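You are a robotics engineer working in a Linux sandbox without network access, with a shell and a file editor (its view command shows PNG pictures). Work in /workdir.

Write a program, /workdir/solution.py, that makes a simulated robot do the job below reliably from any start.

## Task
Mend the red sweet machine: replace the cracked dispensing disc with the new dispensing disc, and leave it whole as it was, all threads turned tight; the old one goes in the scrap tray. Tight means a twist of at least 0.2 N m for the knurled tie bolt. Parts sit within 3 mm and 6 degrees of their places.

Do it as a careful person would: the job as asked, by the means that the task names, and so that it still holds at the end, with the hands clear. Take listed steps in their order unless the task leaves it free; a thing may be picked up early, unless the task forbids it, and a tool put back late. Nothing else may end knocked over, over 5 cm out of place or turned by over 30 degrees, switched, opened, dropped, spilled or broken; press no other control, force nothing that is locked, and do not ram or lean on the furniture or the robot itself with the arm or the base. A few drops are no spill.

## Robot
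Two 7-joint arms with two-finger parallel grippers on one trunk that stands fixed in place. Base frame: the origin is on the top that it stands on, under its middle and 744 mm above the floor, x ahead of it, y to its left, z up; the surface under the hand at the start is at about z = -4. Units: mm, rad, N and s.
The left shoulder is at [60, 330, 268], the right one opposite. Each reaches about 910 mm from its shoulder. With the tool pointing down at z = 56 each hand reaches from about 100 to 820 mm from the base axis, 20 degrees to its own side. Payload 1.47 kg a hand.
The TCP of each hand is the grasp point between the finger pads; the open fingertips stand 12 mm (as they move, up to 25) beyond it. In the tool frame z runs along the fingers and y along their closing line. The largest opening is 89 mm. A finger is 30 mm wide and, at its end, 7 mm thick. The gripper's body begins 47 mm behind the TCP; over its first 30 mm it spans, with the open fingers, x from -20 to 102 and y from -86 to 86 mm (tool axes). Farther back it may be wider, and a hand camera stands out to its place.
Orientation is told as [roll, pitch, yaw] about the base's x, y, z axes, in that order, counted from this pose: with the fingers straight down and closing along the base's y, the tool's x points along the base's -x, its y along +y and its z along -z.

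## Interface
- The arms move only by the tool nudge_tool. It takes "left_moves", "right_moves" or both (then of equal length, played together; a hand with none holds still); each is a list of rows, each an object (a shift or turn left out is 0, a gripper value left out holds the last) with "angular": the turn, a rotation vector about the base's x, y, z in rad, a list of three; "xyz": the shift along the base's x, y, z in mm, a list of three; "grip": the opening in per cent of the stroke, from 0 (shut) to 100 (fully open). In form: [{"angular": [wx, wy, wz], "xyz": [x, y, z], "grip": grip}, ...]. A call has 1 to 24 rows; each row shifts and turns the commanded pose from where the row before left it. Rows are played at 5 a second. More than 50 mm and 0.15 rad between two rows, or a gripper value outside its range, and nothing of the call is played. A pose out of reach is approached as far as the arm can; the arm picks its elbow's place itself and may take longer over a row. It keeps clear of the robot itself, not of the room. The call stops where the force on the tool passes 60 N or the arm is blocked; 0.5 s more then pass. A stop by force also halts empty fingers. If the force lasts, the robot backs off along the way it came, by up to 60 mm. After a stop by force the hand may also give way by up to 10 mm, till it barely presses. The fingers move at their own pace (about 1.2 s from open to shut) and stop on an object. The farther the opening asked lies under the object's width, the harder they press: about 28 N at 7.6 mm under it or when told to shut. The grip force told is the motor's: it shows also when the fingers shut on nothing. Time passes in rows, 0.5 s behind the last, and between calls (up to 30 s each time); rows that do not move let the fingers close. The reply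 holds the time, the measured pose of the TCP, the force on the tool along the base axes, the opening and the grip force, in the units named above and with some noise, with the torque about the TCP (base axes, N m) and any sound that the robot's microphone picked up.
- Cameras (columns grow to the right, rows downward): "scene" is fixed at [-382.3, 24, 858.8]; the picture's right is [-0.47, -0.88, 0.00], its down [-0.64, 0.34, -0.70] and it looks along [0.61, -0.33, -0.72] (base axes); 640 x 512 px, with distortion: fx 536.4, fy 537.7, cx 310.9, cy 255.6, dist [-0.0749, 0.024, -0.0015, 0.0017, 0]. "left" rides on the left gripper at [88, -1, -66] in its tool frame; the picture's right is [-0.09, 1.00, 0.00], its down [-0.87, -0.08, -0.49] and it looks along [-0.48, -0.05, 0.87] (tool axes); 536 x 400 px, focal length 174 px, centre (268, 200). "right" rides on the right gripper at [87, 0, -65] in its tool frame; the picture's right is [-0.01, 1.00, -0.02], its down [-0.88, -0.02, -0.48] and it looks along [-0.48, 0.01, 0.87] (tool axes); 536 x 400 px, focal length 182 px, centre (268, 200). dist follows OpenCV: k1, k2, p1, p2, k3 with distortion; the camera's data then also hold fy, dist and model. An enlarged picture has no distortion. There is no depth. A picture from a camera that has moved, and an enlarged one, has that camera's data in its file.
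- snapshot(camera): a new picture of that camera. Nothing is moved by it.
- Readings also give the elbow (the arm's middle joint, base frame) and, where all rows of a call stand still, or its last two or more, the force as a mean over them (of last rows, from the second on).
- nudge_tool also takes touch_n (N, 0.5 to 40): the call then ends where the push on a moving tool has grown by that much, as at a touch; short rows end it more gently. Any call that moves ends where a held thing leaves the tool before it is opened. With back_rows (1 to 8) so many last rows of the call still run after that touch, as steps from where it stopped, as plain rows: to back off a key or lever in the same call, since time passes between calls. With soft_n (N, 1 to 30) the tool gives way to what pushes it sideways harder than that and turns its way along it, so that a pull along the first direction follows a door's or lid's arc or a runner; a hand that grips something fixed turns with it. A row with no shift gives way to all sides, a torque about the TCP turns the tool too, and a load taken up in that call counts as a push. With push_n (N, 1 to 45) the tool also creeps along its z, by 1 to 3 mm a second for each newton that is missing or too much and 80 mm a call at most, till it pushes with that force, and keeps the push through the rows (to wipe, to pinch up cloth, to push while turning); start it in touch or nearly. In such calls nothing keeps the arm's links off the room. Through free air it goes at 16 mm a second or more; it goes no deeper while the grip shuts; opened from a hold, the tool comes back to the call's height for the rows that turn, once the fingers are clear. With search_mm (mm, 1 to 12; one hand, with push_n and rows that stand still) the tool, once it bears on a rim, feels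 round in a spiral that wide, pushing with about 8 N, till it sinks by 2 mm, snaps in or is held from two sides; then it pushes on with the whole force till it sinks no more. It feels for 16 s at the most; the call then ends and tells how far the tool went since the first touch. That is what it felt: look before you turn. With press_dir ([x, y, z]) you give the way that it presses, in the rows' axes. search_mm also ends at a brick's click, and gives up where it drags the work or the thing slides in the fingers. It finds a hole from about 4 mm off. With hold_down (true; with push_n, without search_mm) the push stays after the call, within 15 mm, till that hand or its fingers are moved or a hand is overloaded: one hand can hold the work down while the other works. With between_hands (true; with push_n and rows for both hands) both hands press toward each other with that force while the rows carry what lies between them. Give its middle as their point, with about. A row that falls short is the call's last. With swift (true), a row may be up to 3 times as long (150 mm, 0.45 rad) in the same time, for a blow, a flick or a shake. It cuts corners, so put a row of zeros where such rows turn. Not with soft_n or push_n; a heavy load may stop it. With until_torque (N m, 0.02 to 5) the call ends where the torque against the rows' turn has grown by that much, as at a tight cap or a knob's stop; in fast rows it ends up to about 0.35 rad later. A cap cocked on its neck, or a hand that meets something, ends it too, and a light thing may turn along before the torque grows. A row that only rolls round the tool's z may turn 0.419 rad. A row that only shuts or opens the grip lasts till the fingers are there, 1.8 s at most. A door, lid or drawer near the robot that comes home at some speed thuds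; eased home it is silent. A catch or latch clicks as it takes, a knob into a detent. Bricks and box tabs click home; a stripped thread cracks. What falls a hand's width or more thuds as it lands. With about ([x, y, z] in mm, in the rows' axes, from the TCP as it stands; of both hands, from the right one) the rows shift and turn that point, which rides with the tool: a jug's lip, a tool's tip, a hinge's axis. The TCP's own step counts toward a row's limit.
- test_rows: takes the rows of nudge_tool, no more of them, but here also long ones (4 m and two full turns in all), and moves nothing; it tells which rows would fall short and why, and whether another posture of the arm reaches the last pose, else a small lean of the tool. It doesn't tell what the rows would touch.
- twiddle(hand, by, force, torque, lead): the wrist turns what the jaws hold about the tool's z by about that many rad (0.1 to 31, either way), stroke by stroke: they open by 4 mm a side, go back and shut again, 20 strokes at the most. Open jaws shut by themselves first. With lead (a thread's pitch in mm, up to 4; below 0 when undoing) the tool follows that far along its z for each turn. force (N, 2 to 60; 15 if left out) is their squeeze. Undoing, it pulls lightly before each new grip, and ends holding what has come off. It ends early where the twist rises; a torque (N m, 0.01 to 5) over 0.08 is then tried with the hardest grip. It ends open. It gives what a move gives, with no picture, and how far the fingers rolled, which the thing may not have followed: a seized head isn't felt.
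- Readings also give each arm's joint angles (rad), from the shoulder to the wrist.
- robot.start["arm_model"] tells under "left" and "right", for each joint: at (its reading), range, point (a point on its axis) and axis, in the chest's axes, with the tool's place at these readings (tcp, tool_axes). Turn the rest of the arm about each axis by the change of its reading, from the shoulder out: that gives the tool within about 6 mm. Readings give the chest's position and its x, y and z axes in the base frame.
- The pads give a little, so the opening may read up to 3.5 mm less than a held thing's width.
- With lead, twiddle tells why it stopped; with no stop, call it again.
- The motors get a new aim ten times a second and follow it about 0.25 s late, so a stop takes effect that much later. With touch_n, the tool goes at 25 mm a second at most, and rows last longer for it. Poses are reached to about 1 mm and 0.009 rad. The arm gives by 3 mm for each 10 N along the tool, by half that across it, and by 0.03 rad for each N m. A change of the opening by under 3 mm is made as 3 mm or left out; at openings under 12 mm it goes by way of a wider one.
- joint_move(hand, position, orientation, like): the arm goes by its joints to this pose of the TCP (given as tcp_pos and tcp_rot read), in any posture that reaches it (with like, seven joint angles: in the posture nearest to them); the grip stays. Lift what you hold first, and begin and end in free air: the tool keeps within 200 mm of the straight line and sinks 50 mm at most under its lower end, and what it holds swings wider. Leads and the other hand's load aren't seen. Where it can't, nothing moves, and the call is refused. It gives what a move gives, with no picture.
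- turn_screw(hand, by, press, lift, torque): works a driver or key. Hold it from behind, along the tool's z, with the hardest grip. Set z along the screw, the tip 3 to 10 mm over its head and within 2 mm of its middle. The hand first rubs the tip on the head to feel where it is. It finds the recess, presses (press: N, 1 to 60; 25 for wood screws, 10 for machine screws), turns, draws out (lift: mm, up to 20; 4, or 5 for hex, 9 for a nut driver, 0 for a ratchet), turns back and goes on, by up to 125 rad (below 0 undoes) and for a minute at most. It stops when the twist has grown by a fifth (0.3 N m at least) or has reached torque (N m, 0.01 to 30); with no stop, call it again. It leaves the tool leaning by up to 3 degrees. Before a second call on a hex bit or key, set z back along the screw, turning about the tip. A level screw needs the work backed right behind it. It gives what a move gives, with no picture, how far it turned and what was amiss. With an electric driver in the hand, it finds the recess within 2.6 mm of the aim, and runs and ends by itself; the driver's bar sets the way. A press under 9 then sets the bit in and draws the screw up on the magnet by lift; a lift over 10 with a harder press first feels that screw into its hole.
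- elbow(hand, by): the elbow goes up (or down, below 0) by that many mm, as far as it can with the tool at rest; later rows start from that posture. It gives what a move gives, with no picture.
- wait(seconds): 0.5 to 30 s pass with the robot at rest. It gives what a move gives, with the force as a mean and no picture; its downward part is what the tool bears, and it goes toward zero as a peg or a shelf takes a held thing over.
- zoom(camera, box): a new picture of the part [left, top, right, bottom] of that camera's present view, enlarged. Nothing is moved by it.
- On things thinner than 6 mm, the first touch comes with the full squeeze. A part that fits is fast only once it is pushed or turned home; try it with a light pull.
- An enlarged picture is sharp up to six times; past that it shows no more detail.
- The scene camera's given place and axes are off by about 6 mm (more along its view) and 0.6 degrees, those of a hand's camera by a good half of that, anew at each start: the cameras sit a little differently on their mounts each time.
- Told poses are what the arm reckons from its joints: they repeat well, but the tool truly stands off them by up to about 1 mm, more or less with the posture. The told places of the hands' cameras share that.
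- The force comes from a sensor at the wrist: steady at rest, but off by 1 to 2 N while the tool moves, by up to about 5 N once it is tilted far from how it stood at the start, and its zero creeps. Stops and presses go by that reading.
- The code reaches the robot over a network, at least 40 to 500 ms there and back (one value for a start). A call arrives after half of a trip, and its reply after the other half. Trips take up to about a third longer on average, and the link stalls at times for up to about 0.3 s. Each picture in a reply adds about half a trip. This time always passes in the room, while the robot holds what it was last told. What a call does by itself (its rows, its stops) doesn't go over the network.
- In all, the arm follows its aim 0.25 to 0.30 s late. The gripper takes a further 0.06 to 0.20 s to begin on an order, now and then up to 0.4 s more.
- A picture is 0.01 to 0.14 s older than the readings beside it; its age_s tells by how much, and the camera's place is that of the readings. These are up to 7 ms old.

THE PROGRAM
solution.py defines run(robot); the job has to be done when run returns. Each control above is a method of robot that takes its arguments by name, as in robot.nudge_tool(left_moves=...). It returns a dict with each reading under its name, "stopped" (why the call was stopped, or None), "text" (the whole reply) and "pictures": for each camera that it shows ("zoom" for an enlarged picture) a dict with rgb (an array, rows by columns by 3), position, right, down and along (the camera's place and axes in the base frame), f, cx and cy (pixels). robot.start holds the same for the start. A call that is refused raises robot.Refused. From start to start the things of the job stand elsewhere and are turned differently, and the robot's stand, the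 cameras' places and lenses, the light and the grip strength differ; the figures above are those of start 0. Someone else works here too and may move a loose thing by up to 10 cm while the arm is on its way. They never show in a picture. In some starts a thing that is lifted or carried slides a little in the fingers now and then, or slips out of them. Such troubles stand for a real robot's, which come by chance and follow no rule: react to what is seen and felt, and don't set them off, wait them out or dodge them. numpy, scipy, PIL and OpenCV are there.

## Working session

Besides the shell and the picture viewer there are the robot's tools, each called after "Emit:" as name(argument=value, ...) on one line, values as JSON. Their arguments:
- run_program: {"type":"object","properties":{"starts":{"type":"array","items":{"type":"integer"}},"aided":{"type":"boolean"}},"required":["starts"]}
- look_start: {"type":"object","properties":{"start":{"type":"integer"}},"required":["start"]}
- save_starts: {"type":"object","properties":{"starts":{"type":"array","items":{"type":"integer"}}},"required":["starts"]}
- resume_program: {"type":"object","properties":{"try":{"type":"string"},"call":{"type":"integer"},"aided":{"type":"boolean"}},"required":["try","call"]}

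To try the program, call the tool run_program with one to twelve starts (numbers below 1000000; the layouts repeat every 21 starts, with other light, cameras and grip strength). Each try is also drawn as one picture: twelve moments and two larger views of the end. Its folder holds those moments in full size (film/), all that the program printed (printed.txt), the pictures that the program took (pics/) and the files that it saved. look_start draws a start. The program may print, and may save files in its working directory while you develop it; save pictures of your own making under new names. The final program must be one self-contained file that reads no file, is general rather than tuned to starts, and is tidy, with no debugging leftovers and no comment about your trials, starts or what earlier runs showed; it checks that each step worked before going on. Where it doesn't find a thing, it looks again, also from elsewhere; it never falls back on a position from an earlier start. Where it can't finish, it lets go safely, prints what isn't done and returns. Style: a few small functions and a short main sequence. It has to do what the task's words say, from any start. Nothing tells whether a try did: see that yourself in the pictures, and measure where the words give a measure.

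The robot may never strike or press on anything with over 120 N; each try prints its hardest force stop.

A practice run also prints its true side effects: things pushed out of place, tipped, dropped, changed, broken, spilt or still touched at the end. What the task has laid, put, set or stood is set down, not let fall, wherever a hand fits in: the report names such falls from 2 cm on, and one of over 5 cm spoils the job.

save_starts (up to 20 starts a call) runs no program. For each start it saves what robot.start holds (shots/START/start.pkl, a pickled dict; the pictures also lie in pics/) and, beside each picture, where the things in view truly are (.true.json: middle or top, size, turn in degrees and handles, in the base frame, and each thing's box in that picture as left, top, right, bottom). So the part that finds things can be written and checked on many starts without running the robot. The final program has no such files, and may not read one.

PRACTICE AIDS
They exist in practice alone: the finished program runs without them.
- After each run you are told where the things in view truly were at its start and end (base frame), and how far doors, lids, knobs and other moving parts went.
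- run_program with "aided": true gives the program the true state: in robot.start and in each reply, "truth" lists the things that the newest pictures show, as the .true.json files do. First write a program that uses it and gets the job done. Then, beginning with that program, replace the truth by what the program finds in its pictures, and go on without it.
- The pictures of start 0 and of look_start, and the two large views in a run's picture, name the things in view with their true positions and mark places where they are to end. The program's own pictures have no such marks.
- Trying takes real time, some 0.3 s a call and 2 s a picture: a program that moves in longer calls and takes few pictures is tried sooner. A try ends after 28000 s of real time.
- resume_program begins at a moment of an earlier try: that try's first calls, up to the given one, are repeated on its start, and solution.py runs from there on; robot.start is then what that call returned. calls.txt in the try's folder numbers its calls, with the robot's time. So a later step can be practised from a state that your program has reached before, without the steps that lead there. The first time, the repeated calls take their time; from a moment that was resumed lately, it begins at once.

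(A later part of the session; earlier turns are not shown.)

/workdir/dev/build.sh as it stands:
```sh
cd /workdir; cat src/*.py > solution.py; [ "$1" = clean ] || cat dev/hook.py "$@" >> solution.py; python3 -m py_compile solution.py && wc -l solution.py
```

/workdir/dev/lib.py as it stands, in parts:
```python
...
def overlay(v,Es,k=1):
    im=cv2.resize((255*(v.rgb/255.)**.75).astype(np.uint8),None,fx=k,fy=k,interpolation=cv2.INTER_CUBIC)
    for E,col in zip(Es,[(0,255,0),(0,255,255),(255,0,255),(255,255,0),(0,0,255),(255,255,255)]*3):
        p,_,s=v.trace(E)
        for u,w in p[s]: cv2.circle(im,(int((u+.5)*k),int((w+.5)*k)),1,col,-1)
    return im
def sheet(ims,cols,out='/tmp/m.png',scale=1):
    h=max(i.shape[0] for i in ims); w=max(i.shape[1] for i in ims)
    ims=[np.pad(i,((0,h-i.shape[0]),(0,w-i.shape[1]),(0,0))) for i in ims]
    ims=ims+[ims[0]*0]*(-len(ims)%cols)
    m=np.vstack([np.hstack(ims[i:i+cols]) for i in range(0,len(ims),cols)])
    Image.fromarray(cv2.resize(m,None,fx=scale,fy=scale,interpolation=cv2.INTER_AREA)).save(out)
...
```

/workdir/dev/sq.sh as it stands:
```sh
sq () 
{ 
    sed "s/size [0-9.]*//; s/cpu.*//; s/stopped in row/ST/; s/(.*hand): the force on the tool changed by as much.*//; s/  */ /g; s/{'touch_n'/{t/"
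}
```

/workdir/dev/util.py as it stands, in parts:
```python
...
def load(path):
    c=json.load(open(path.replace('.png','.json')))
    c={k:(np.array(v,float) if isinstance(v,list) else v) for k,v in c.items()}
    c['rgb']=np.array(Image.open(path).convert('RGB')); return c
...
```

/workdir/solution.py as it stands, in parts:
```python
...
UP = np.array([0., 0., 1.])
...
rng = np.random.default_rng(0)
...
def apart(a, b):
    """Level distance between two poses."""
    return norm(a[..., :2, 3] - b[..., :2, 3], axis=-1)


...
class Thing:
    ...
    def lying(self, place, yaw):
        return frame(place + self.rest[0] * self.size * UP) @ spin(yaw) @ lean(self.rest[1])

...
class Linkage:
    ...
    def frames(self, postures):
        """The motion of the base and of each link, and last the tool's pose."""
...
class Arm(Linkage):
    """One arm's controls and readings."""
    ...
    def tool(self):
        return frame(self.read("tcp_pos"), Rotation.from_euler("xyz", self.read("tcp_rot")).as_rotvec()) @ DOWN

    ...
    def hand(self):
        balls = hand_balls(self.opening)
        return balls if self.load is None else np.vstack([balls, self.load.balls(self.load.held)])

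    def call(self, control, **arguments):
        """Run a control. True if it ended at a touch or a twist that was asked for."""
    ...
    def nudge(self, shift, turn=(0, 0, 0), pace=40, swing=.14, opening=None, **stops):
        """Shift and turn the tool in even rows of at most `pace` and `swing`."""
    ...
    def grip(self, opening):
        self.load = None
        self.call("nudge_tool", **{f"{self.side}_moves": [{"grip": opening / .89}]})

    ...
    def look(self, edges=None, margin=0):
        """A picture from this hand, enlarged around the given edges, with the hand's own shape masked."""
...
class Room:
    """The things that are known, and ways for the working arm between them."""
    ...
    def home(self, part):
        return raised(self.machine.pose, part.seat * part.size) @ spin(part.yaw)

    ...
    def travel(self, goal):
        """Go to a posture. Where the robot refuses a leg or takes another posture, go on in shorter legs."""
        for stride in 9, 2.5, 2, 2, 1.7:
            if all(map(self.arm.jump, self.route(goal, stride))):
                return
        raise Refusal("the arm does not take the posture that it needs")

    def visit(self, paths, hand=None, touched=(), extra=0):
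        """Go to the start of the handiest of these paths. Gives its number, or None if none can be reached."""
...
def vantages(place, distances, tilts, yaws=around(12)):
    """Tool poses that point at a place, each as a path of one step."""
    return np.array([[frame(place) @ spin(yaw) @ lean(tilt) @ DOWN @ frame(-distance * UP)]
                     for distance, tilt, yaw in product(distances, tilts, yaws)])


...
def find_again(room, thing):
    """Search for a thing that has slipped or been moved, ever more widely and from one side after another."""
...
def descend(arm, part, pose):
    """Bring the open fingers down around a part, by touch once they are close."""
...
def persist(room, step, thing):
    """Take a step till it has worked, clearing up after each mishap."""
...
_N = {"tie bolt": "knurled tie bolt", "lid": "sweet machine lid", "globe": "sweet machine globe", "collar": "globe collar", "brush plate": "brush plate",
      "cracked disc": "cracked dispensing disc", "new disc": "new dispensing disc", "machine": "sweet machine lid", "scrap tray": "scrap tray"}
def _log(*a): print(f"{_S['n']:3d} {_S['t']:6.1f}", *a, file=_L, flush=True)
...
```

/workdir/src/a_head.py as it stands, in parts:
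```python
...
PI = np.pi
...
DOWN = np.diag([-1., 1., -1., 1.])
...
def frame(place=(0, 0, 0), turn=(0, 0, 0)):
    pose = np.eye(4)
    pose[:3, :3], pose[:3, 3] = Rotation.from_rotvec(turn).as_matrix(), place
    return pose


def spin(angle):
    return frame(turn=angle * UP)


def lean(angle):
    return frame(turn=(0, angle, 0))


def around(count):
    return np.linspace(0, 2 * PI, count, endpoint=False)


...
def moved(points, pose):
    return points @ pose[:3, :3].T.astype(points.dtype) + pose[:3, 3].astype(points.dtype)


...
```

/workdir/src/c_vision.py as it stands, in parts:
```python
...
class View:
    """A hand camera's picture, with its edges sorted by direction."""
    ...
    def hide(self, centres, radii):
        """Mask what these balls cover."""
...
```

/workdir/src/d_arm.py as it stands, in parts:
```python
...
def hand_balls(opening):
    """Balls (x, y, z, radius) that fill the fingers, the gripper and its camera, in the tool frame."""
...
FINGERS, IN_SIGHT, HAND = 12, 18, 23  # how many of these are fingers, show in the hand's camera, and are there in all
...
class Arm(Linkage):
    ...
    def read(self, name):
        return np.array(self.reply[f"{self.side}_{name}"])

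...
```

```bash
cd /workdir; cat > dev/drop.py <<'E'

# ---- practice: let parts fall on the way and note how they land
_R = np.random.default_rng(); _D = []; _arm = dict(on=False)
class _Dropped(Exception): pass
_pick0 = pick; _plan0 = plan_move
def plan_move(*a):
    _arm['plan'] = _plan0(*a); return _arm['plan']
def _drop(room, part, grasp):
    arm = room.arm; u = _R.random(); w = min(89, part.width * part.size + 9) / .89; key = f"{arm.side}_moves"
    fitting = apart(_arm['plan'][3], room.machine.pose) < 30
    if u < .4 and not fitting:
        descend(arm, part, part.pose @ grasp); arm.grip(0); k = int(_R.integers(4, 9)); how = f'lift{k}'
        arm.call("nudge_tool", **{key: [dict(xyz=[0, 0, 13], **({'grip': w} if i == k else {})) for i in range(min(9, k + 2))]})
    else:
        _pick0(room, part, grasp); a = arm.tool[:3, 3]; above = _arm['plan'][4]; b = arm.frames(above[None])[0, 8, :3, 3]
        if fitting:
            room.travel(above); arm.load = None
            if u < .4: how = 'over'; arm.nudge(-_R.uniform(0, 110 - part.rise) * UP * (part is not room.bolt)); arm.grip(w * .89); return how
            d = (a - b) * (1, 1, 0); d *= 120 / norm(d); arm.nudge(d); d = -d; n = 5
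        else:
            d = (b - a) * (1, 1, 0); d *= min(1, 200 / norm(d)); n = int(norm(d) / 28) + 1; arm.load = None
        k = int(_R.integers(0, n)); how = f"{'to' if fitting else 'from'}{k}/{n}"
        arm.call("nudge_tool", **{key: [dict(xyz=(d / n).tolist(), **({'grip': w} if i == k else {})) for i in range(min(n, k + 3))]})
    return how
def pick(room, part, grasp):
    if not _arm['on']: return _pick0(room, part, grasp)
    _arm['how'] = _drop(room, part, grasp); raise _Dropped
def _trial(room, step, part):
    _arm['on'] = True
    try: persist(room, step, part); return 'stuck'
    except _Dropped: pass
    finally: _arm['on'] = False
    arm = room.arm; arm.load = None; arm.call('wait', seconds=3); arm.nudge(60 * UP); name = _N[part.name]; _T.pop(name, None); hand = arm.tool[:3, 3]
    part.pose = room.home(part); shots = []
    def shot(v): shots.append(dict(rgb=cv2.imencode('.png', v.rgb)[1], f=v.f, centre=v.centre, pose=v.pose, tool=arm.tool, w=arm.opening, truth=_T.get(name)))
    for _ in range(4):
        room.visit(vantages(np.r_[hand[:2], room.table.pose[2, 3]], (280, 360), (0, .25, .5)), extra=rng.uniform(0, 4, 72)); shot(arm.look())
        if name not in _T: arm.robot.snapshot(camera='scene')
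        if name in _T: break
    t = _T.get(name); state = 'gone'
    if t and t['centre'][2] > -50:
        c = np.array(t['centre']); high = c[2] > 70; off = norm(c[:2] - room.machine.pose[:2, 3])
        if not high: part.pose = part.lying(np.r_[c[:2], room.table.pose[2, 3]], 0)
        for _ in range(3):
            room.visit(vantages(c + 30 * UP, (110, 160), (.1, .4, .7)), extra=rng.uniform(0, 4, 72)); shot(arm.look(np.array([[c] * 3]), 90))
        t = _T[name]
        state = ('seated' if off < 4 and t['tilt'] < 3 else 'blocked') if high else 'upright' if t['tilt'] < 3 or part is room.bolt else 'upset'
    _log('DROP', part.name, _arm['how'], state, t and (t['tilt'], round(norm(np.array(t['centre'][:2]) - hand[:2])), round(norm(t['centre'][:2] - room.machine.pose[:2, 3])), t['centre'][2]))
    _D.append(dict(name=part.name, how=_arm['how'], state=state, shots=shots, hand=hand, things={x.name: (None if x.pose is None else x.pose.copy(), x.size) for x in room.things})); _pickle.dump(_D, open('drops.pkl', 'wb'))
    if state == 'upright': find_again(room, part)
    return state
def _run(robot):
    room = Room(robot); first = int(_R.integers(0, 6))
    for s in (look_for, room.machine), (size_up, room.machine), (unscrew, room.bolt): persist(room, *s)
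    for k, part in enumerate(room.parts[:6]):
        if part is room.collar: persist(room, note_turn_of, room.plate)
        if part is room.old: persist(room, note_turn_of, part)
        state = 'seated'
        for _ in range(3 * (k >= first)):
            if state in ('seated', 'upright'): state = _trial(room, take_off if state == 'seated' else fit, part)
        if state in ('blocked', 'stuck'): return
        if state == 'seated' and not persist(room, take_off, part): return
    state = 'upright'
    for _ in range(4):
        if state in ('seated', 'upright'): state = _trial(room, take_off if state == 'seated' else fit, room.new)
E
bash dev/build.sh dev/drop.py; cat > /tmp/l2.py <<'E'
_call = Arm.call
def _limited(a, *b, **k):
    if _S['n'] > 500: raise RuntimeError('budget')
    return _call(a, *b, **k)
Arm.call = _limited
E
cp /tmp/l2.py dev/limit2.py; bash dev/build.sh dev/drop.py dev/limit2.py; python3 -m pyflakes solution.py 2>&1 | head
```

```text
1331 solution.py
1336 solution.py
python3.13: No module named pyflakes
```

Emit:
run_program(starts=[1,3,6,7,9,10,11,12,14,15,16,20], aided=true)

```text
start 1: the program ran to its end; ended at 300 s after 154 calls; force stops 0; side effects: none; picture: runs/026_start1/film.png
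truly, at the start (base frame, mm): sweet machine body middle [440.0, -162.0, 54.0], turned 131.0 degrees; new dispensing disc middle [291.0, -65.0, 9.0], turned -139.0 degrees; brush plate middle [434.0, -168.0, 108.0], turned 131.0 degrees; globe collar middle [434.0, -168.0, 99.0], turned 131.0 degrees; sweet machine globe middle [434.0, -168.0, 150.0], turned 131.0 degrees; sweet machine lid middle [434.0, -168.0, 206.0], turned 131.0 degrees; knurled tie bolt middle [434.0, -168.0, 170.0], turned 131.0 degrees; cracked dispensing disc middle [434.0, -168.0, 96.0], turned 131.0 degrees; gum scrap top [139.0, 87.0, -2.0], turned 140.0 degrees; bolt stand middle [289.0, 239.0, 25.0], turned 170.0 degrees
truly, at the end (base frame, mm): sweet machine body middle [440.0, -162.0, 54.0], turned 131.0 degrees; new dispensing disc middle [291.0, -65.0, 9.0], turned -139.0 degrees; brush plate middle [434.0, -168.0, 108.0], turned 131.0 degrees; globe collar middle [435.0, -169.0, 99.0], turned 132.0 degrees; sweet machine globe middle [440.0, -171.0, 157.0], turned 129.0 degrees; sweet machine lid middle [617.0, -275.0, 15.0], turned 135.0 degrees; knurled tie bolt middle [409.0, 50.0, 4.0], turned 96.0 degrees; cracked dispensing disc middle [434.0, -168.0, 96.0], turned 131.0 degrees; gum scrap top [139.0, 87.0, -2.0], turned 140.0 degrees
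calls 154 t 300.2 cpu 38

start 3: the program ran to its end; ended at 346 s after 195 calls; force stops 0; side effects: none; picture: runs/026_start3/film.png
truly, at the start (base frame, mm): sweet machine body middle [179.0, 169.0, 53.0], turned -137.0 degrees; new dispensing disc middle [27.0, 115.0, 10.0], turned 85.0 degrees; brush plate middle [185.0, 163.0, 105.0], turned -137.0 degrees; globe collar middle [185.0, 163.0, 96.0], turned -137.0 degrees; sweet machine globe middle [185.0, 163.0, 146.0], turned -137.0 degrees; sweet machine lid middle [185.0, 163.0, 200.0], turned -137.0 degrees; knurled tie bolt middle [185.0, 163.0, 165.0], turned -137.0 degrees; cracked dispensing disc middle [185.0, 163.0, 94.0], turned -137.0 degrees; gum scrap top [256.0, -139.0, 0.0], turned -76.0 degrees; scrap tray middle [256.0, -139.0, 12.0], turned -76.0 degrees; leaflet middle [515.0, 525.0, 133.0], turned -89.0 degrees
truly, at the end (base frame, mm): sweet machine body middle [180.0, 169.0, 53.0], turned -137.0 degrees; new dispensing disc middle [27.0, 115.0, 10.0], turned 85.0 degrees; globe collar middle [575.0, 104.0, 12.0], turned -56.0 degrees; sweet machine globe middle [300.0, 346.0, 37.0], turned -91.0 degrees; sweet machine lid middle [361.0, 30.0, 15.0], turned -135.0 degrees; knurled tie bolt middle [395.0, 134.0, 5.0], turned -77.0 degrees; cracked dispensing disc middle [191.0, 154.0, 122.0], turned -139.0 degrees; bolt stand middle [88.0, -128.0, 25.0], turned -126.0 degrees; scrap tray middle [255.0, -139.0, 12.0], turned -77.0 degrees
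Trying again: the collar slipped out of the fingers.
calls 195 t 346.0 cpu 44

start 6: the program ran to its end; ended at 254 s after 125 calls; force stops 0; side effects: none; picture: runs/026_start6/film.png
truly, at the start (base frame, mm): sweet machine body middle [588.0, 271.0, 45.0], turned 152.0 degrees; new dispensing disc middle [378.0, 247.0, 4.0], turned -49.0 degrees; brush plate middle [584.0, 263.0, 96.0], turned 152.0 degrees; globe collar middle [584.0, 263.0, 87.0], turned 152.0 degrees; sweet machine globe middle [584.0, 263.0, 135.0], turned 152.0 degrees; sweet machine lid middle [584.0, 263.0, 187.0], turned 152.0 degrees; knurled tie bolt middle [584.0, 263.0, 153.0], turned 152.0 degrees; cracked dispensing disc middle [584.0, 263.0, 84.0], turned 152.0 degrees; gum scrap top [186.0, 91.0, -6.0], turned -167.0 degrees; bolt stand middle [186.0, 296.0, 23.0], turned 65.0 degrees; scrap tray middle [186.0, 91.0, 4.0], turned -167.0 degrees; leaflet middle [702.0, -85.0, 130.0], turned 173.0 degrees
truly, at the end (base frame, mm): sweet machine body middle [588.0, 270.0, 45.0], turned 152.0 degrees; new dispensing disc middle [378.0, 247.0, 4.0], turned -49.0 degrees; brush plate middle [584.0, 263.0, 96.0], turned 152.0 degrees; globe collar middle [584.0, 263.0, 87.0], turned 152.0 degrees; sweet machine globe middle [584.0, 263.0, 135.0], turned 152.0 degrees; sweet machine lid middle [584.0, 263.0, 187.0], turned 152.0 degrees; knurled tie bolt middle [466.0, 99.0, -1.0], turned -23.0 degrees; cracked dispensing disc middle [584.0, 263.0, 84.0], turned 152.0 degrees; gum scrap top [186.0, 91.0, -6.0], turned -167.0 degrees
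calls 125 t 253.6 cpu 32

start 7: the program ran to its end; ended at 355 s after 199 calls; force stops 0; side effects: gum worn was dropped, not set down; picture: runs/026_start7/film.png
truly, at the start (base frame, mm): sweet machine body middle [210.0, 186.0, 56.0], turned -114.0 degrees; new dispensing disc middle [108.0, -6.0, 14.0], turned -109.0 degrees; brush plate middle [217.0, 182.0, 109.0], turned -114.0 degrees; globe collar middle [217.0, 182.0, 100.0], turned -114.0 degrees; sweet machine globe middle [217.0, 182.0, 150.0], turned -114.0 degrees; sweet machine lid middle [217.0, 182.0, 204.0], turned -114.0 degrees; knurled tie bolt middle [217.0, 182.0, 169.0], turned -114.0 degrees; cracked dispensing disc middle [217.0, 182.0, 97.0], turned -114.0 degrees; gum scrap top [217.0, -116.0, 3.0], turned -112.0 degrees; leaflet middle [498.0, 432.0, 142.0], turned -106.0 degrees; scrap tray middle [217.0, -116.0, 15.0], turned -112.0 degrees
truly, at the end (base frame, mm): sweet machine body middle [210.0, 186.0, 56.0], turned -114.0 degrees; new dispensing disc middle [143.0, -36.0, 30.0], turned 85.0 degrees; brush plate middle [299.0, 34.0, 17.0], turned -132.0 degrees; globe collar middle [502.0, -42.0, 16.0], turned -135.0 degrees; sweet machine globe middle [272.0, 509.0, 41.0], turned -24.0 degrees; sweet machine lid middle [410.0, 102.0, 19.0], turned -114.0 degrees; knurled tie bolt middle [357.0, 51.0, 9.0], turned 99.0 degrees; cracked dispensing disc middle [250.0, 71.0, 32.0], turned -130.0 degrees; gum scrap top [218.0, -118.0, 3.0], turned -112.0 degrees; scrap tray middle [218.0, -118.0, 15.0], turned -112.0 degrees; bolt stand middle [43.0, -211.0, 29.0], turned -84.0 degrees
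calls 199 t 354.9 cpu 43

start 9: the program ran to its end; ended at 308 s after 136 calls; force stops 0; side effects: gum globe on the floor; picture: runs/026_start9/film.png
truly, at the start (base frame, mm): sweet machine body middle [472.0, 49.0, 52.0], turned 31.0 degrees; new dispensing disc middle [527.0, 387.0, 9.0], turned 62.0 degrees; brush plate middle [468.0, 57.0, 106.0], turned 31.0 degrees; globe collar middle [468.0, 57.0, 96.0], turned 31.0 degrees; sweet machine globe middle [468.0, 57.0, 147.0], turned 31.0 degrees; sweet machine lid middle [468.0, 57.0, 202.0], turned 31.0 degrees; knurled tie bolt middle [468.0, 57.0, 166.0], turned 31.0 degrees; cracked dispensing disc middle [468.0, 57.0, 94.0], turned 31.0 degrees; gum scrap top [391.0, 531.0, -2.0], turned 101.0 degrees; leaflet middle [218.0, 23.0, 136.0], turned 78.0 degrees
truly, at the end (base frame, mm): sweet machine body middle [473.0, 49.0, 52.0], turned 31.0 degrees; new dispensing disc middle [527.0, 387.0, 9.0], turned 62.0 degrees; brush plate middle [468.0, 57.0, 106.0], turned 31.0 degrees; globe collar middle [468.0, 56.0, 96.0], turned 31.0 degrees; sweet machine lid middle [436.0, -148.0, 14.0], turned 31.0 degrees; knurled tie bolt middle [567.0, 239.0, 4.0], turned 41.0 degrees; cracked dispensing disc middle [469.0, 57.0, 94.0], turned 31.0 degrees; gum scrap top [391.0, 531.0, -2.0], turned 101.0 degrees; leaflet middle [218.0, 23.0, 136.0], turned 78.0 degrees
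calls 136 t 308.1 cpu 66

start 10: the program ran to its end; ended at 228 s after 121 calls; force stops 0; side effects: none; picture: runs/026_start10/film.png
truly, at the start (base frame, mm): sweet machine body middle [311.0, -73.0, 48.0], turned 44.0 degrees; new dispensing disc middle [308.0, 145.0, 5.0], turned -172.0 degrees; brush plate middle [305.0, -67.0, 100.0], turned 44.0 degrees; globe collar middle [305.0, -67.0, 91.0], turned 44.0 degrees; sweet machine globe middle [305.0, -67.0, 140.0], turned 44.0 degrees; sweet machine lid middle [305.0, -67.0, 194.0], turned 44.0 degrees; knurled tie bolt middle [305.0, -67.0, 159.0], turned 44.0 degrees; cracked dispensing disc middle [305.0, -67.0, 88.0], turned 44.0 degrees; gum scrap top [116.0, 107.0, -5.0], turned 120.0 degrees
truly, at the end (base frame, mm): sweet machine body middle [311.0, -73.0, 48.0], turned 44.0 degrees; new dispensing disc middle [308.0, 145.0, 5.0], turned -172.0 degrees; brush plate middle [305.0, -67.0, 100.0], turned 44.0 degrees; globe collar middle [305.0, -68.0, 91.0], turned 45.0 degrees; sweet machine globe middle [311.0, -72.0, 147.0], turned 39.0 degrees; sweet machine lid middle [532.0, -271.0, 10.0], turned 12.0 degrees; knurled tie bolt middle [500.0, -122.0, 0.0], turned 153.0 degrees; cracked dispensing disc middle [305.0, -67.0, 88.0], turned 44.0 degrees; gum scrap top [116.0, 107.0, -5.0], turned 120.0 degrees; scrap tray middle [116.0, 107.0, 5.0], turned 120.0 degrees; bolt stand middle [219.0, 213.0, 20.0], turned 129.0 degrees; label feeder middle [-337.0, 650.0, 27.0], turned 126.0 degrees
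calls 121 t 227.7 cpu 33

start 11: the program ran to its end; ended at 278 s after 157 calls; force stops 0; side effects: none; picture: runs/026_start11/film.png
truly, at the start (base frame, mm): sweet machine body middle [201.0, 67.0, 55.0], turned -29.0 degrees; new dispensing disc middle [-13.0, 197.0, 12.0], turned 134.0 degrees; brush plate middle [205.0, 74.0, 109.0], turned -29.0 degrees; globe collar middle [205.0, 74.0, 99.0], turned -29.0 degrees; sweet machine globe middle [205.0, 74.0, 150.0], turned -29.0 degrees; sweet machine lid middle [205.0, 74.0, 205.0], turned -29.0 degrees; knurled tie bolt middle [205.0, 74.0, 169.0], turned -29.0 degrees; cracked dispensing disc middle [205.0, 74.0, 97.0], turned -29.0 degrees; gum scrap top [224.0, -208.0, 1.0], turned -103.0 degrees; leaflet middle [469.0, 357.0, 136.0], turned -77.0 degrees
truly, at the end (base frame, mm): sweet machine body middle [201.0, 67.0, 55.0], turned -29.0 degrees; new dispensing disc middle [-13.0, 197.0, 12.0], turned 134.0 degrees; brush plate middle [205.0, 75.0, 109.0], turned -28.0 degrees; globe collar middle [225.0, 64.0, 113.0], turned -35.0 degrees; sweet machine globe middle [412.0, -223.0, 40.0], turned -106.0 degrees; sweet machine lid middle [328.0, -66.0, 17.0], turned -75.0 degrees; knurled tie bolt middle [451.0, -60.0, 7.0], turned -157.0 degrees; cracked dispensing disc middle [205.0, 74.0, 97.0], turned -29.0 degrees; gum scrap top [224.0, -208.0, 1.0], turned -103.0 degrees; scrap tray middle [224.0, -208.0, 13.0], turned -103.0 degrees; bolt stand middle [47.0, -197.0, 27.0], turned -134.0 degrees; leaflet middle [469.0, 357.0, 136.0], turned -77.0 degrees
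calls 157 t 277.4 cpu 38

start 12: the program ran to its end; ended at 357 s after 199 calls; force stops 0; side effects: gum worn was dropped, not set down; picture: runs/026_start12/film.png
truly, at the start (base frame, mm): sweet machine body middle [474.0, -196.0, 55.0], turned -13.0 degrees; new dispensing disc middle [643.0, -360.0, 11.0], turned -13.0 degrees; brush plate middle [476.0, -187.0, 109.0], turned -13.0 degrees; globe collar middle [476.0, -187.0, 100.0], turned -13.0 degrees; sweet machine globe middle [476.0, -187.0, 151.0], turned -13.0 degrees; sweet machine lid middle [476.0, -187.0, 207.0], turned -13.0 degrees; knurled tie bolt middle [476.0, -187.0, 171.0], turned -13.0 degrees; cracked dispensing disc middle [476.0, -187.0, 97.0], turned -13.0 degrees; gum scrap top [882.0, -245.0, 0.0], turned -12.0 degrees; leaflet middle [429.0, 101.0, 136.0], turned -6.0 degrees
truly, at the end (base frame, mm): sweet machine body middle [474.0, -195.0, 55.0], turned -13.0 degrees; new dispensing disc middle [539.0, -260.0, 37.0], turned 158.0 degrees; brush plate middle [729.0, -449.0, 9.0], turned -74.0 degrees; globe collar middle [685.0, -189.0, 13.0], turned 46.0 degrees; sweet machine globe middle [338.0, -357.0, 39.0], turned -12.0 degrees; sweet machine lid middle [499.0, -374.0, 16.0], turned -57.0 degrees; knurled tie bolt middle [239.0, -170.0, 6.0], turned 68.0 degrees; cracked dispensing disc middle [314.0, -167.0, 15.0], turned 13.0 degrees; gum scrap top [882.0, -245.0, 0.0], turned -12.0 degrees; leaflet middle [429.0, 101.0, 136.0], turned -6.0 degrees; scrap tray middle [882.0, -245.0, 12.0], turned -12.0 degrees
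calls 199 t 357.2 cpu 48

start 14: the program ran to its end; ended at 254 s after 142 calls; force stops 0; side effects: none; picture: runs/026_start14/film.png
truly, at the start (base frame, mm): sweet machine body middle [617.0, -235.0, 54.0], turned 7.0 degrees; new dispensing disc middle [722.0, -409.0, 9.0], turned -75.0 degrees; brush plate middle [615.0, -227.0, 109.0], turned 7.0 degrees; globe collar middle [615.0, -227.0, 99.0], turned 7.0 degrees; sweet machine globe middle [615.0, -227.0, 151.0], turned 7.0 degrees; sweet machine lid middle [615.0, -227.0, 207.0], turned 7.0 degrees; knurled tie bolt middle [615.0, -227.0, 171.0], turned 7.0 degrees; cracked dispensing disc middle [615.0, -227.0, 96.0], turned 7.0 degrees; gum scrap top [869.0, -231.0, -2.0], turned -16.0 degrees; leaflet middle [352.0, 84.0, 127.0], turned -3.0 degrees
truly, at the end (base frame, mm): sweet machine body middle [617.0, -235.0, 54.0], turned 7.0 degrees; new dispensing disc middle [722.0, -409.0, 9.0], turned -75.0 degrees; brush plate middle [615.0, -227.0, 109.0], turned 7.0 degrees; globe collar middle [615.0, -227.0, 99.0], turned 7.0 degrees; sweet machine globe middle [615.0, -227.0, 151.0], turned 7.0 degrees; sweet machine lid middle [615.0, -226.0, 207.0], turned 7.0 degrees; knurled tie bolt middle [352.0, -130.0, 67.0], turned 128.0 degrees; cracked dispensing disc middle [615.0, -227.0, 96.0], turned 7.0 degrees; gum scrap top [869.0, -231.0, -2.0], turned -16.0 degrees; leaflet middle [352.0, 84.0, 127.0], turned -3.0 degrees
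CRASH Trouble('the tie bolt is lost')
calls 142 t 253.5 cpu 43

start 15: the program ran to its end; ended at 303 s after 144 calls; force stops 0; side effects: none; picture: runs/026_start15/film.png
truly, at the start (base frame, mm): sweet machine body middle [424.0, -326.0, 46.0], turned 15.0 degrees; new dispensing disc middle [458.0, -61.0, 4.0], turned 16.0 degrees; brush plate middle [422.0, -318.0, 98.0], turned 15.0 degrees; globe collar middle [422.0, -318.0, 89.0], turned 15.0 degrees; sweet machine globe middle [422.0, -318.0, 138.0], turned 15.0 degrees; sweet machine lid middle [422.0, -318.0, 191.0], turned 15.0 degrees; knurled tie bolt middle [422.0, -318.0, 157.0], turned 15.0 degrees; cracked dispensing disc middle [422.0, -318.0, 87.0], turned 15.0 degrees; gum scrap top [351.0, 75.0, -5.0], turned 82.0 degrees; bolt stand middle [590.0, 60.0, 24.0], turned -127.0 degrees; scrap tray middle [351.0, 75.0, 6.0], turned 82.0 degrees
truly, at the end (base frame, mm): 
calls 144 t 302.9 cpu 48

start 16: the program ran to its end; ended at 292 s after 165 calls; force stops 0; side effects: none; picture: runs/026_start16/film.png
truly, at the start (base frame, mm): sweet machine body middle [157.0, -112.0, 49.0], turned -164.0 degrees; new dispensing disc middle [132.0, -443.0, 7.0], turned 117.0 degrees; brush plate middle [160.0, -120.0, 101.0], turned -164.0 degrees; globe collar middle [160.0, -120.0, 92.0], turned -164.0 degrees; sweet machine globe middle [160.0, -120.0, 141.0], turned -164.0 degrees; sweet machine lid middle [160.0, -120.0, 195.0], turned -164.0 degrees; knurled tie bolt middle [160.0, -120.0, 160.0], turned -164.0 degrees; cracked dispensing disc middle [160.0, -120.0, 90.0], turned -164.0 degrees; gum scrap top [235.0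, -595.0, -3.0], turned -85.0 degrees; leaflet middle [467.0, -66.0, 128.0], turned -75.0 degrees; scrap tray middle [235.0, -595.0, 9.0], turned -85.0 degrees
truly, at the end (base frame, mm): sweet machine body middle [158.0, -112.0, 49.0], turned -164.0 degrees; new dispensing disc middle [132.0, -443.0, 7.0], turned 117.0 degrees; brush plate middle [211.0, -168.0, 116.0], turned -162.0 degrees; globe collar middle [236.0, -183.0, 49.0], turned -166.0 degrees; sweet machine globe middle [189.0, 217.0, 54.0], turned 110.0 degrees; sweet machine lid middle [132.0, 91.0, 12.0], turned -164.0 degrees; knurled tie bolt middle [327.0, -380.0, 2.0], turned -17.0 degrees; cracked dispensing disc middle [160.0, -120.0, 90.0], turned -164.0 degrees; gum scrap top [235.0, -595.0, -3.0], turned -85.0 degrees; leaflet middle [474.0, -63.0, 128.0], turned -74.0 degrees; bolt stand middle [53.0, -535.0, 22.0], turned -109.0 degrees; scrap tray middle [235.0, -595.0, 9.0], turned -85.0 degrees
calls 165 t 292.1 cpu 37

start 20: the program ran to its end; ended at 222 s after 122 calls; force stops 0; side effects: gum bolt is still touched; picture: runs/026_start20/film.png
truly, at the start (base frame, mm): sweet machine body middle [421.0, -130.0, 45.0], turned 108.0 degrees; new dispensing disc middle [401.0, 27.0, 4.0], turned -138.0 degrees; brush plate middle [413.0, -133.0, 96.0], turned 108.0 degrees; globe collar middle [413.0, -133.0, 87.0], turned 108.0 degrees; sweet machine globe middle [413.0, -133.0, 135.0], turned 108.0 degrees; sweet machine lid middle [413.0, -133.0, 187.0], turned 108.0 degrees; knurled tie bolt middle [413.0, -133.0, 154.0], turned 108.0 degrees; cracked dispensing disc middle [413.0, -133.0, 85.0], turned 108.0 degrees; gum scrap top [262.0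, 149.0, -6.0], turned 88.0 degrees; scrap tray middle [262.0, 149.0, 5.0], turned 88.0 degrees; bolt stand middle [518.0, 227.0, 24.0], turned 142.0 degrees
truly, at the end (base frame, mm): sweet machine body middle [420.0, -132.0, 45.0], turned 107.0 degrees; new dispensing disc middle [401.0, 27.0, 4.0], turned -138.0 degrees; brush plate middle [412.0, -135.0, 96.0], turned 107.0 degrees; globe collar middle [412.0, -133.0, 87.0], turned 108.0 degrees; sweet machine globe middle [413.0, -133.0, 135.0], turned 107.0 degrees; sweet machine lid middle [413.0, -133.0, 187.0], turned 108.0 degrees; knurled tie bolt middle [472.0, -135.0, 379.0], turned 30.0 degrees; cracked dispensing disc middle [412.0, -135.0, 85.0], turned 108.0 degrees; gum scrap top [262.0, 149.0, -6.0], turned 88.0 degrees
calls 122 t 221.7 cpu 30
```

```bash
cd /workdir; grep -H DROP runs/026_*/log.txt | sed 's/runs.026_start//; s/.log.txt: *[0-9]* *[0-9.]* DROP//' | sort -k2,2 -s; source dev/sq.sh; tail -22 runs/026_start20/log.txt | grep -v end | sq | cut -c1-200 | tail -9;  grep -B2 -A12 slipped runs/026_start3/log.txt | sq | cut -c1-170 | grep -E "slip|LEFT|left|measure"
```

```text
16 brush plate from2/8 blocked (11, 32, 70, 116.0)
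3 brush plate from2/8 upset (150, 471, 557, -3.0)
7 brush plate from7/8 upset (7, 25, 163, 17.0)
11 collar lift4 seated (0, 50, 2, 99.0)
11 collar lift6 blocked (18, 30, 23, 113.0)
16 collar from3/8 upset (53, 85, 99, 49.0)
12 cracked disc from5/8 upset (6, 47, 163, 15.0)
3 cracked disc from0/8 blocked (14, 67, 11, 122.0)
7 cracked disc from3/8 upset (29, 42, 116, 32.0)
1 globe from7/8 upright (0, 66, 212, 38.0)
1 globe over blocked (11, 47, 7, 157.0)
10 globe lift4 blocked (12, 45, 9, 147.0)
15 globe from5/8 gone None
16 globe from6/8 upset (90, 493, 338, 54.0)
9 globe from0/8 gone (90, 999, 978, -683.0)
12 new disc over seated (0, 1, 0, 97.0)
12 new disc from4/8 upset (90, 83, 97, 37.0)
7 new disc to2/5 upset (26, 232, 231, 30.0)
14 tie bolt from3/8 upright (84, 23, 160, 4.0)
14 tie bolt to2/5 upright (180, 267, 280, 67.0)
20 tie bolt from0/8 seated (0, 80, 1, 159.0)
20 tie bolt from5/7 blocked (55, 18, 59, 379.0)
6 tie bolt from5/8 upright (84, 24, 203, -1.0)
112 207.2 . nudge r 7r [173. -87.5 0. ] 0.00 > [ 464.7 -150.8 367.4] F [-0.5 0.8 -1.7] T [-0.09 0.09 0.1 ] w 28.3 
113 210.8 . wait r [0.23 0.89 0.13 0.41 0.3 2.66 0.53] > [ 464.7 -151. 367.4] F [-0.4 0.7 -1.8] T [-0.09 0.11 0.1 ] w 28.3 
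114 211.6 . nudge r 2r [ 0. 0. 60.] 0.00 > [ 464.5 -151.1 368.2] F [-0.4 0.5 -1.8] T [-0.08 0.12 0.07] w 28.3 
114 211.6 DRIFT 11 gap -40 [0.24 0.88 0.11 0.43 0.31 2.65 0.52] [0.23 0.91 0.14 0.37 0.3 2.67 0.54]
115 216.4 . joint r [ 0.18 0.24 0.02 1.41 0.16 1.68 -2.42] > [ 542. -195.5 338.7] F [-0.9 -0.1 -0.4] T [-0.01 -0.13 -0.01] w 28.3 
117 218.1 . joint r [ 0.25 0.31 0.12 0.86 -0. 2.06 -2.78] > [ 508.1 -167.9 482.3] F [-0.2 -0.1 0.1] T [ 0. -0.05 0. ] w 28.3 
119 220.0 . joint r [ 0.04 0.29 -0.02 0.99 0.4 2.04 -1.93] > [ 523.5 -222.1 470.1] F [-1.4 -0.8 -0.4] T [ 0.08 -0.19 -0.08] w 28.3 
121 221.7 . joint r [ 0.23 0.03 0.05 1.41 0.1 1.72 -1.8 ] > [ 497.1 -177.9 431.8] F [-0.7 -0.2 -0.4] T [ 0. -0.1 -0.01] w 28.3 
122 221.7 DROP tie bolt from5/7 blocked (55, 18, 59, 379.0)
142 269.1 . nudge l 3r [ -0.1 0.1 -70.7] 0.01 > [572.4 4.9 85. ] F [-0.1 0.5 0.1] T [-0.05 -0.03 0. ] w 0.0 ST 3 (left hand): the held thing left the tool; the commanded 
142 269.1 PRINT Trying again: the collar slipped out of the fingers.
147 274.1 measure collar True score 0.35 [576.56 -11.78 -5.07] yaw -89.7 moved [-1.37 -0.47 -1.56] err [-0.44 -0.78 -0.04] true yaw -113.0 tilt 0 z [-4.0, 29.0] 
149 277.1 measure collar True score 0.35 [576.08 -11.56 -4.26] yaw -89.7 moved [-0.47 0.22 0.82] err [-0.92 -0.56 0.78] true yaw -113.0 tilt 0 z [-4.0, 29.0] 
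```

```bash
cd /workdir; cat >> dev/lib.py <<'E'
def drops(pattern):
    out=[]
    for f in sorted(glob.glob(f'/workdir/runs/{pattern}/drops.pkl')):
        for k,d in enumerate(pickle.load(open(f,'rb'))): d['id']=f.split('/')[-2].replace('_start','.')+'.'+str(k); d['truth']=d['shots'][-1]['truth']; out.append(d)
    return out
def sv(s):
    P=s['pose']; v=View(dict(rgb=cv2.imdecode(s['rgb'],1),f=s['f'],cx=s['centre'][0],cy=s['centre'][1],position=P[:3,3],right=P[:3,0],down=P[:3,1],along=P[:3,2]))
    f=hand_balls(s['w'])[:IN_SIGHT]; v.hide(moved(f[:,:3],s['tool']),f[:,3]); return v
def label(im,t): return cv2.putText(im,t,(5,28),0,.9,(255,255,0),2)
E
python3 - <<'E'
import sys; sys.path.insert(0,'dev')
from lib import *
D=[d for d in drops('026*') if d['truth'] and d['truth']['tilt']>3 and d['state']!='gone' and d['truth']['tilt']!=84]
sheet([label(overlay(sv(d['shots'][-1]),[]),f"{d['id']} {d['truth']['tilt']}") for d in D],4,scale=.7)
E
```

```text
(no output)
```

View /tmp/m.png

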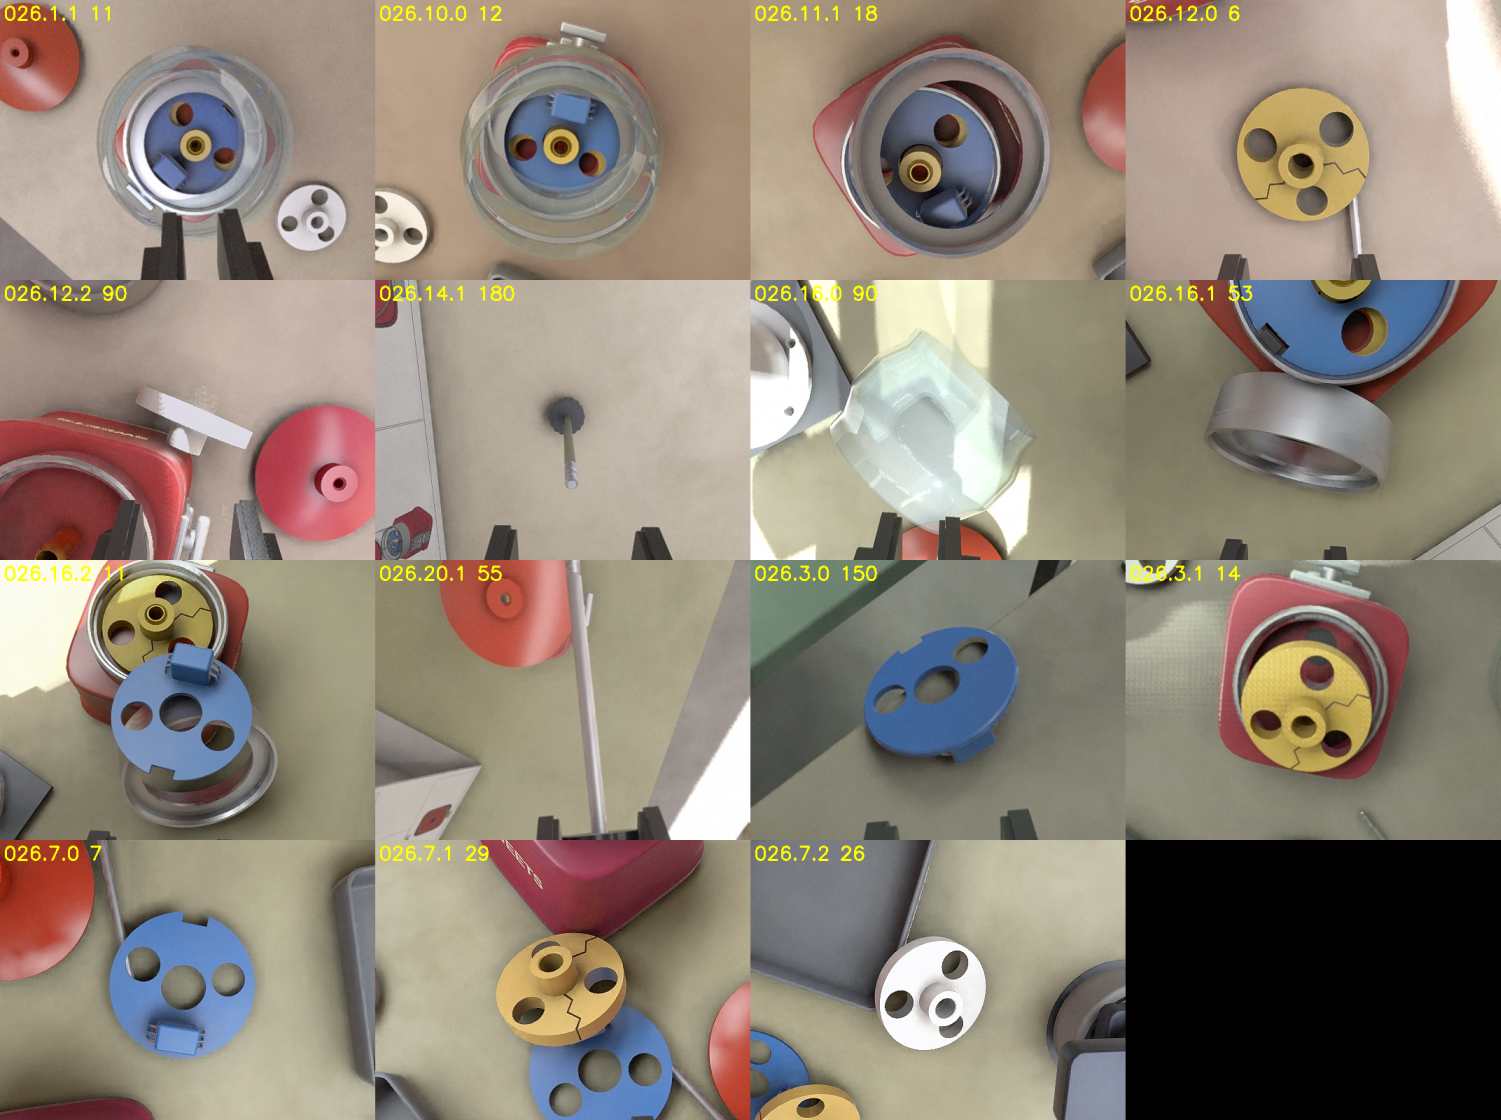

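```bash
cd /workdir; cat > dev/flip.py <<'E'

def _drop(room, part, grasp):
    arm = room.arm; _pick0(room, part, grasp); spot = _arm['plan'][3][:3, 3]
    room.visit([[frame(spot + 150 * UP) @ spin(y) @ lean(1.85 if part is not room.bolt else .9) @ DOWN @ spin(r)] for y in around(12) for r in (0, PI)])
    arm.load = None; back = (-45 * arm.tool[:3, 2] * (1, 1, 0)).tolist()
    arm.call("nudge_tool", **{f"{arm.side}_moves": [dict(grip=70), dict(xyz=back), dict(xyz=back)]})
    return 'flip'
def _run(robot):
    room = Room(robot)
    for s in (look_for, room.machine), (size_up, room.machine), (unscrew, room.bolt): persist(room, *s)
    for k, part in enumerate(room.parts):
        if part is room.collar: persist(room, note_turn_of, room.plate)
        if part is room.old: persist(room, note_turn_of, part)
        _trial(room, take_off, part)
E
python3 - <<'E'
s=open('/workdir/dev/drop.py').read()
s=s.replace("""    for _ in range(4):
        room.visit(vantages(np.r_[hand[:2], room.table.pose[2, 3]], (280, 360), (0, .25, .5)), extra=rng.uniform(0, 4, 72)); shot(arm.look())
        if name not in _T: arm.robot.snapshot(camera='scene')
        if name in _T: break
""","""    def go(c, k, d):
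        P = vantages(c, d, (.1, .35, .6)); room.visit(P, extra=-4 * (P[:, 0, :2, 3] + 88 * P[:, 0, :2, 0] - c[:2]) @ (np.cos(2.1 * k), np.sin(2.1 * k)) / d[0])
    for k in range(3):
        go(np.r_[hand[:2], room.table.pose[2, 3]], k, (280, 360)); shot(arm.look())
    if name not in _T: arm.robot.snapshot(camera='scene')
""")
s=s.replace("""        for _ in range(3):
            room.visit(vantages(c + 30 * UP, (110, 160), (.1, .4, .7)), extra=rng.uniform(0, 4, 72)); shot""","""        for k in range(3):
            go(c + 30 * UP, k, (110, 160)); shot""")
s=s.replace("if state == 'upright': find_again(room, part)","if state == 'upright' and _arm['how'] != 'flip': find_again(room, part)")
open('/workdir/dev/drop.py','w').write(s)
E
bash dev/build.sh dev/drop.py dev/flip.py dev/limit2.py
```

```text
1351 solution.py
```

Emit:
run_program(starts=[2,6,10,12,18], aided=true)

```text
start 2: the program ran to its end; ended at 527 s after 268 calls; force stops 0; side effects: gum worn was dropped, not set down; picture: runs/027_start2/film.png
truly, at the start (base frame, mm): sweet machine body middle [420.0, -193.0, 55.0], turned 167.0 degrees; new dispensing disc middle [349.0, 72.0, 11.0], turned -166.0 degrees; brush plate middle [418.0, -202.0, 109.0], turned 167.0 degrees; globe collar middle [418.0, -202.0, 100.0], turned 167.0 degrees; sweet machine globe middle [418.0, -202.0, 151.0], turned 167.0 degrees; sweet machine lid middle [418.0, -202.0, 206.0], turned 167.0 degrees; knurled tie bolt middle [418.0, -202.0, 171.0], turned 167.0 degrees; cracked dispensing disc middle [418.0, -202.0, 97.0], turned 167.0 degrees; gum scrap top [95.0, 154.0, 1.0], turned 113.0 degrees; leaflet middle [313.0, -521.0, 124.0], turned 129.0 degrees
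truly, at the end (base frame, mm): sweet machine body middle [420.0, -193.0, 55.0], turned 167.0 degrees; new dispensing disc middle [262.0, 27.0, 11.0], turned -170.0 degrees; brush plate middle [396.0, -317.0, 2.0], turned 177.0 degrees; globe collar middle [554.0, 19.0, 14.0], turned -3.0 degrees; sweet machine globe middle [642.0, -298.0, 51.0], turned 148.0 degrees; sweet machine lid middle [635.0, -382.0, 17.0], turned 157.0 degrees; knurled tie bolt middle [211.0, -248.0, 7.0], turned -66.0 degrees; cracked dispensing disc middle [89.0, 5.0, 11.0], turned 9.0 degrees; gum scrap top [93.0, 160.0, 1.0], turned 112.0 degrees; scrap tray middle [93.0, 160.0, 12.0], turned 112.0 degrees; bolt stand middle [211.0, 338.0, 27.0], turned 86.0 degrees; label feeder middle [-355.0, 656.0, 34.0], turned 128.0 degrees
calls 264 t 526.6 cpu 50

start 6: the program ran to its end; ended at 977 s after 300 calls; force stops 0; side effects: none; picture: runs/027_start6/film.png
truly, at the start (base frame, mm): sweet machine body middle [588.0, 271.0, 45.0], turned 152.0 degrees; new dispensing disc middle [378.0, 247.0, 4.0], turned -49.0 degrees; brush plate middle [584.0, 263.0, 96.0], turned 152.0 degrees; globe collar middle [584.0, 263.0, 87.0], turned 152.0 degrees; sweet machine globe middle [584.0, 263.0, 135.0], turned 152.0 degrees; sweet machine lid middle [584.0, 263.0, 187.0], turned 152.0 degrees; knurled tie bolt middle [584.0, 263.0, 153.0], turned 152.0 degrees; cracked dispensing disc middle [584.0, 263.0, 84.0], turned 152.0 degrees; gum scrap top [186.0, 91.0, -6.0], turned -167.0 degrees; bolt stand middle [186.0, 296.0, 23.0], turned 65.0 degrees; scrap tray middle [186.0, 91.0, 4.0], turned -167.0 degrees; leaflet middle [702.0, -85.0, 130.0], turned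 173.0 degrees
truly, at the end (base frame, mm): sweet machine body middle [588.0, 270.0, 45.0], turned 152.0 degrees; new dispensing disc middle [451.0, 40.0, 8.0], turned 105.0 degrees; brush plate middle [585.0, 263.0, 96.0], turned 152.0 degrees; globe collar middle [-115.0, -136.0, 36.0], turned -176.0 degrees; sweet machine globe middle [398.0, 121.0, 30.0], turned -20.0 degrees; sweet machine lid middle [456.0, 215.0, 9.0], turned -99.0 degrees; knurled tie bolt middle [231.0, -50.0, -1.0], turned 160.0 degrees; cracked dispensing disc middle [585.0, 263.0, 84.0], turned 152.0 degrees; gum scrap top [185.0, 92.0, -6.0], turned -168.0 degrees; leaflet middle [703.0, -85.0, 130.0], turned 173.0 degrees; scrap tray middle [185.0, 92.0, 4.0], turned -168.0 degrees; bolt stand middle [186.0, 296.0, 23.0], turned 65.0 degrees
Trying again: no clear way was found for the arm.
Trying again: no clear way was found for the arm.
Trying again: no clear way was found for the arm.
Trying again: no clear way was found for the arm.
Trying again: no clear way was found for the arm.
Trying again: no clear way was found for the arm.
Trying again: no clear way was found for the arm.
Trying again: no clear way was found for the arm.
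Trying again: the cracked disc is lost.
Trying again: the fingers met something above the cracked disc.
Trying again: the fingers met something above the cracked disc.
Trying again: the fingers met something above the cracked disc.
Trying again: the fingers met something above the cracked disc.
Trying again: the fingers met something above the cracked disc.
Trying again: the fingers met something above the cracked disc.
Trying again: the fingers met something above the cracked disc.
Trying again: the fingers met something above the cracked disc.
calls 298 t 976.7 cpu 945

start 10: the program ran to its end; ended at 390 s after 192 calls; force stops 0; side effects: gum globe on the floor; picture: runs/027_start10/film.png
truly, at the start (base frame, mm): sweet machine body middle [311.0, -73.0, 48.0], turned 44.0 degrees; new dispensing disc middle [308.0, 145.0, 5.0], turned -172.0 degrees; brush plate middle [305.0, -67.0, 100.0], turned 44.0 degrees; globe collar middle [305.0, -67.0, 91.0], turned 44.0 degrees; sweet machine globe middle [305.0, -67.0, 140.0], turned 44.0 degrees; sweet machine lid middle [305.0, -67.0, 194.0], turned 44.0 degrees; knurled tie bolt middle [305.0, -67.0, 159.0], turned 44.0 degrees; cracked dispensing disc middle [305.0, -67.0, 88.0], turned 44.0 degrees; gum scrap top [116.0, 107.0, -5.0], turned 120.0 degrees
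truly, at the end (base frame, mm): 
calls 190 t 390.1 cpu 94

start 12: the program ran to its end; ended at 506 s after 270 calls; force stops 0; side effects: gum worn was dropped, not set down; picture: runs/027_start12/film.png
truly, at the start (base frame, mm): sweet machine body middle [474.0, -196.0, 55.0], turned -13.0 degrees; new dispensing disc middle [643.0, -360.0, 11.0], turned -13.0 degrees; brush plate middle [476.0, -187.0, 109.0], turned -13.0 degrees; globe collar middle [476.0, -187.0, 100.0], turned -13.0 degrees; sweet machine globe middle [476.0, -187.0, 151.0], turned -13.0 degrees; sweet machine lid middle [476.0, -187.0, 207.0], turned -13.0 degrees; knurled tie bolt middle [476.0, -187.0, 171.0], turned -13.0 degrees; cracked dispensing disc middle [476.0, -187.0, 97.0], turned -13.0 degrees; gum scrap top [882.0, -245.0, 0.0], turned -12.0 degrees; leaflet middle [429.0, 101.0, 136.0], turned -6.0 degrees
truly, at the end (base frame, mm): sweet machine body middle [474.0, -196.0, 55.0], turned -13.0 degrees; new dispensing disc middle [619.0, -54.0, 15.0], turned 128.0 degrees; brush plate middle [565.0, -401.0, 2.0], turned 76.0 degrees; globe collar middle [815.0, -61.0, 13.0], turned -148.0 degrees; sweet machine globe middle [240.0, -97.0, 54.0], turned -52.0 degrees; sweet machine lid middle [194.0, -29.0, 23.0], turned 102.0 degrees; knurled tie bolt middle [161.0, -51.0, 6.0], turned -2.0 degrees; cracked dispensing disc middle [474.0, -404.0, 11.0], turned -129.0 degrees; gum scrap top [882.0, -245.0, 0.0], turned -12.0 degrees; leaflet middle [429.0, 101.0, 136.0], turned -6.0 degrees; scrap tray middle [882.0, -245.0, 12.0], turned -12.0 degrees
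calls 260 t 506.0 cpu 53

start 18: the program ran to its end; ended at 510 s after 271 calls; force stops 0; side effects: gum worn was dropped, not set down; gum collar was dropped, not set down; gum lid was dropped, not set down; gum bolt was dropped, not set down; picture: runs/027_start18/film.png
truly, at the start (base frame, mm): sweet machine body middle [475.0, -179.0, 49.0], turned -27.0 degrees; new dispensing disc middle [630.0, -341.0, 8.0], turned 105.0 degrees; brush plate middle [478.0, -172.0, 100.0], turned -27.0 degrees; globe collar middle [478.0, -172.0, 91.0], turned -27.0 degrees; sweet machine globe middle [478.0, -172.0, 139.0], turned -27.0 degrees; sweet machine lid middle [478.0, -172.0, 191.0], turned -27.0 degrees; knurled tie bolt middle [478.0, -172.0, 157.0], turned -27.0 degrees; cracked dispensing disc middle [478.0, -172.0, 89.0], turned -27.0 degrees; gum scrap top [663.0, -179.0, -1.0], turned -101.0 degrees; leaflet middle [353.0, 91.0, 125.0], turned -20.0 degrees
truly, at the end (base frame, mm): 
calls 265 t 509.5 cpu 50
```

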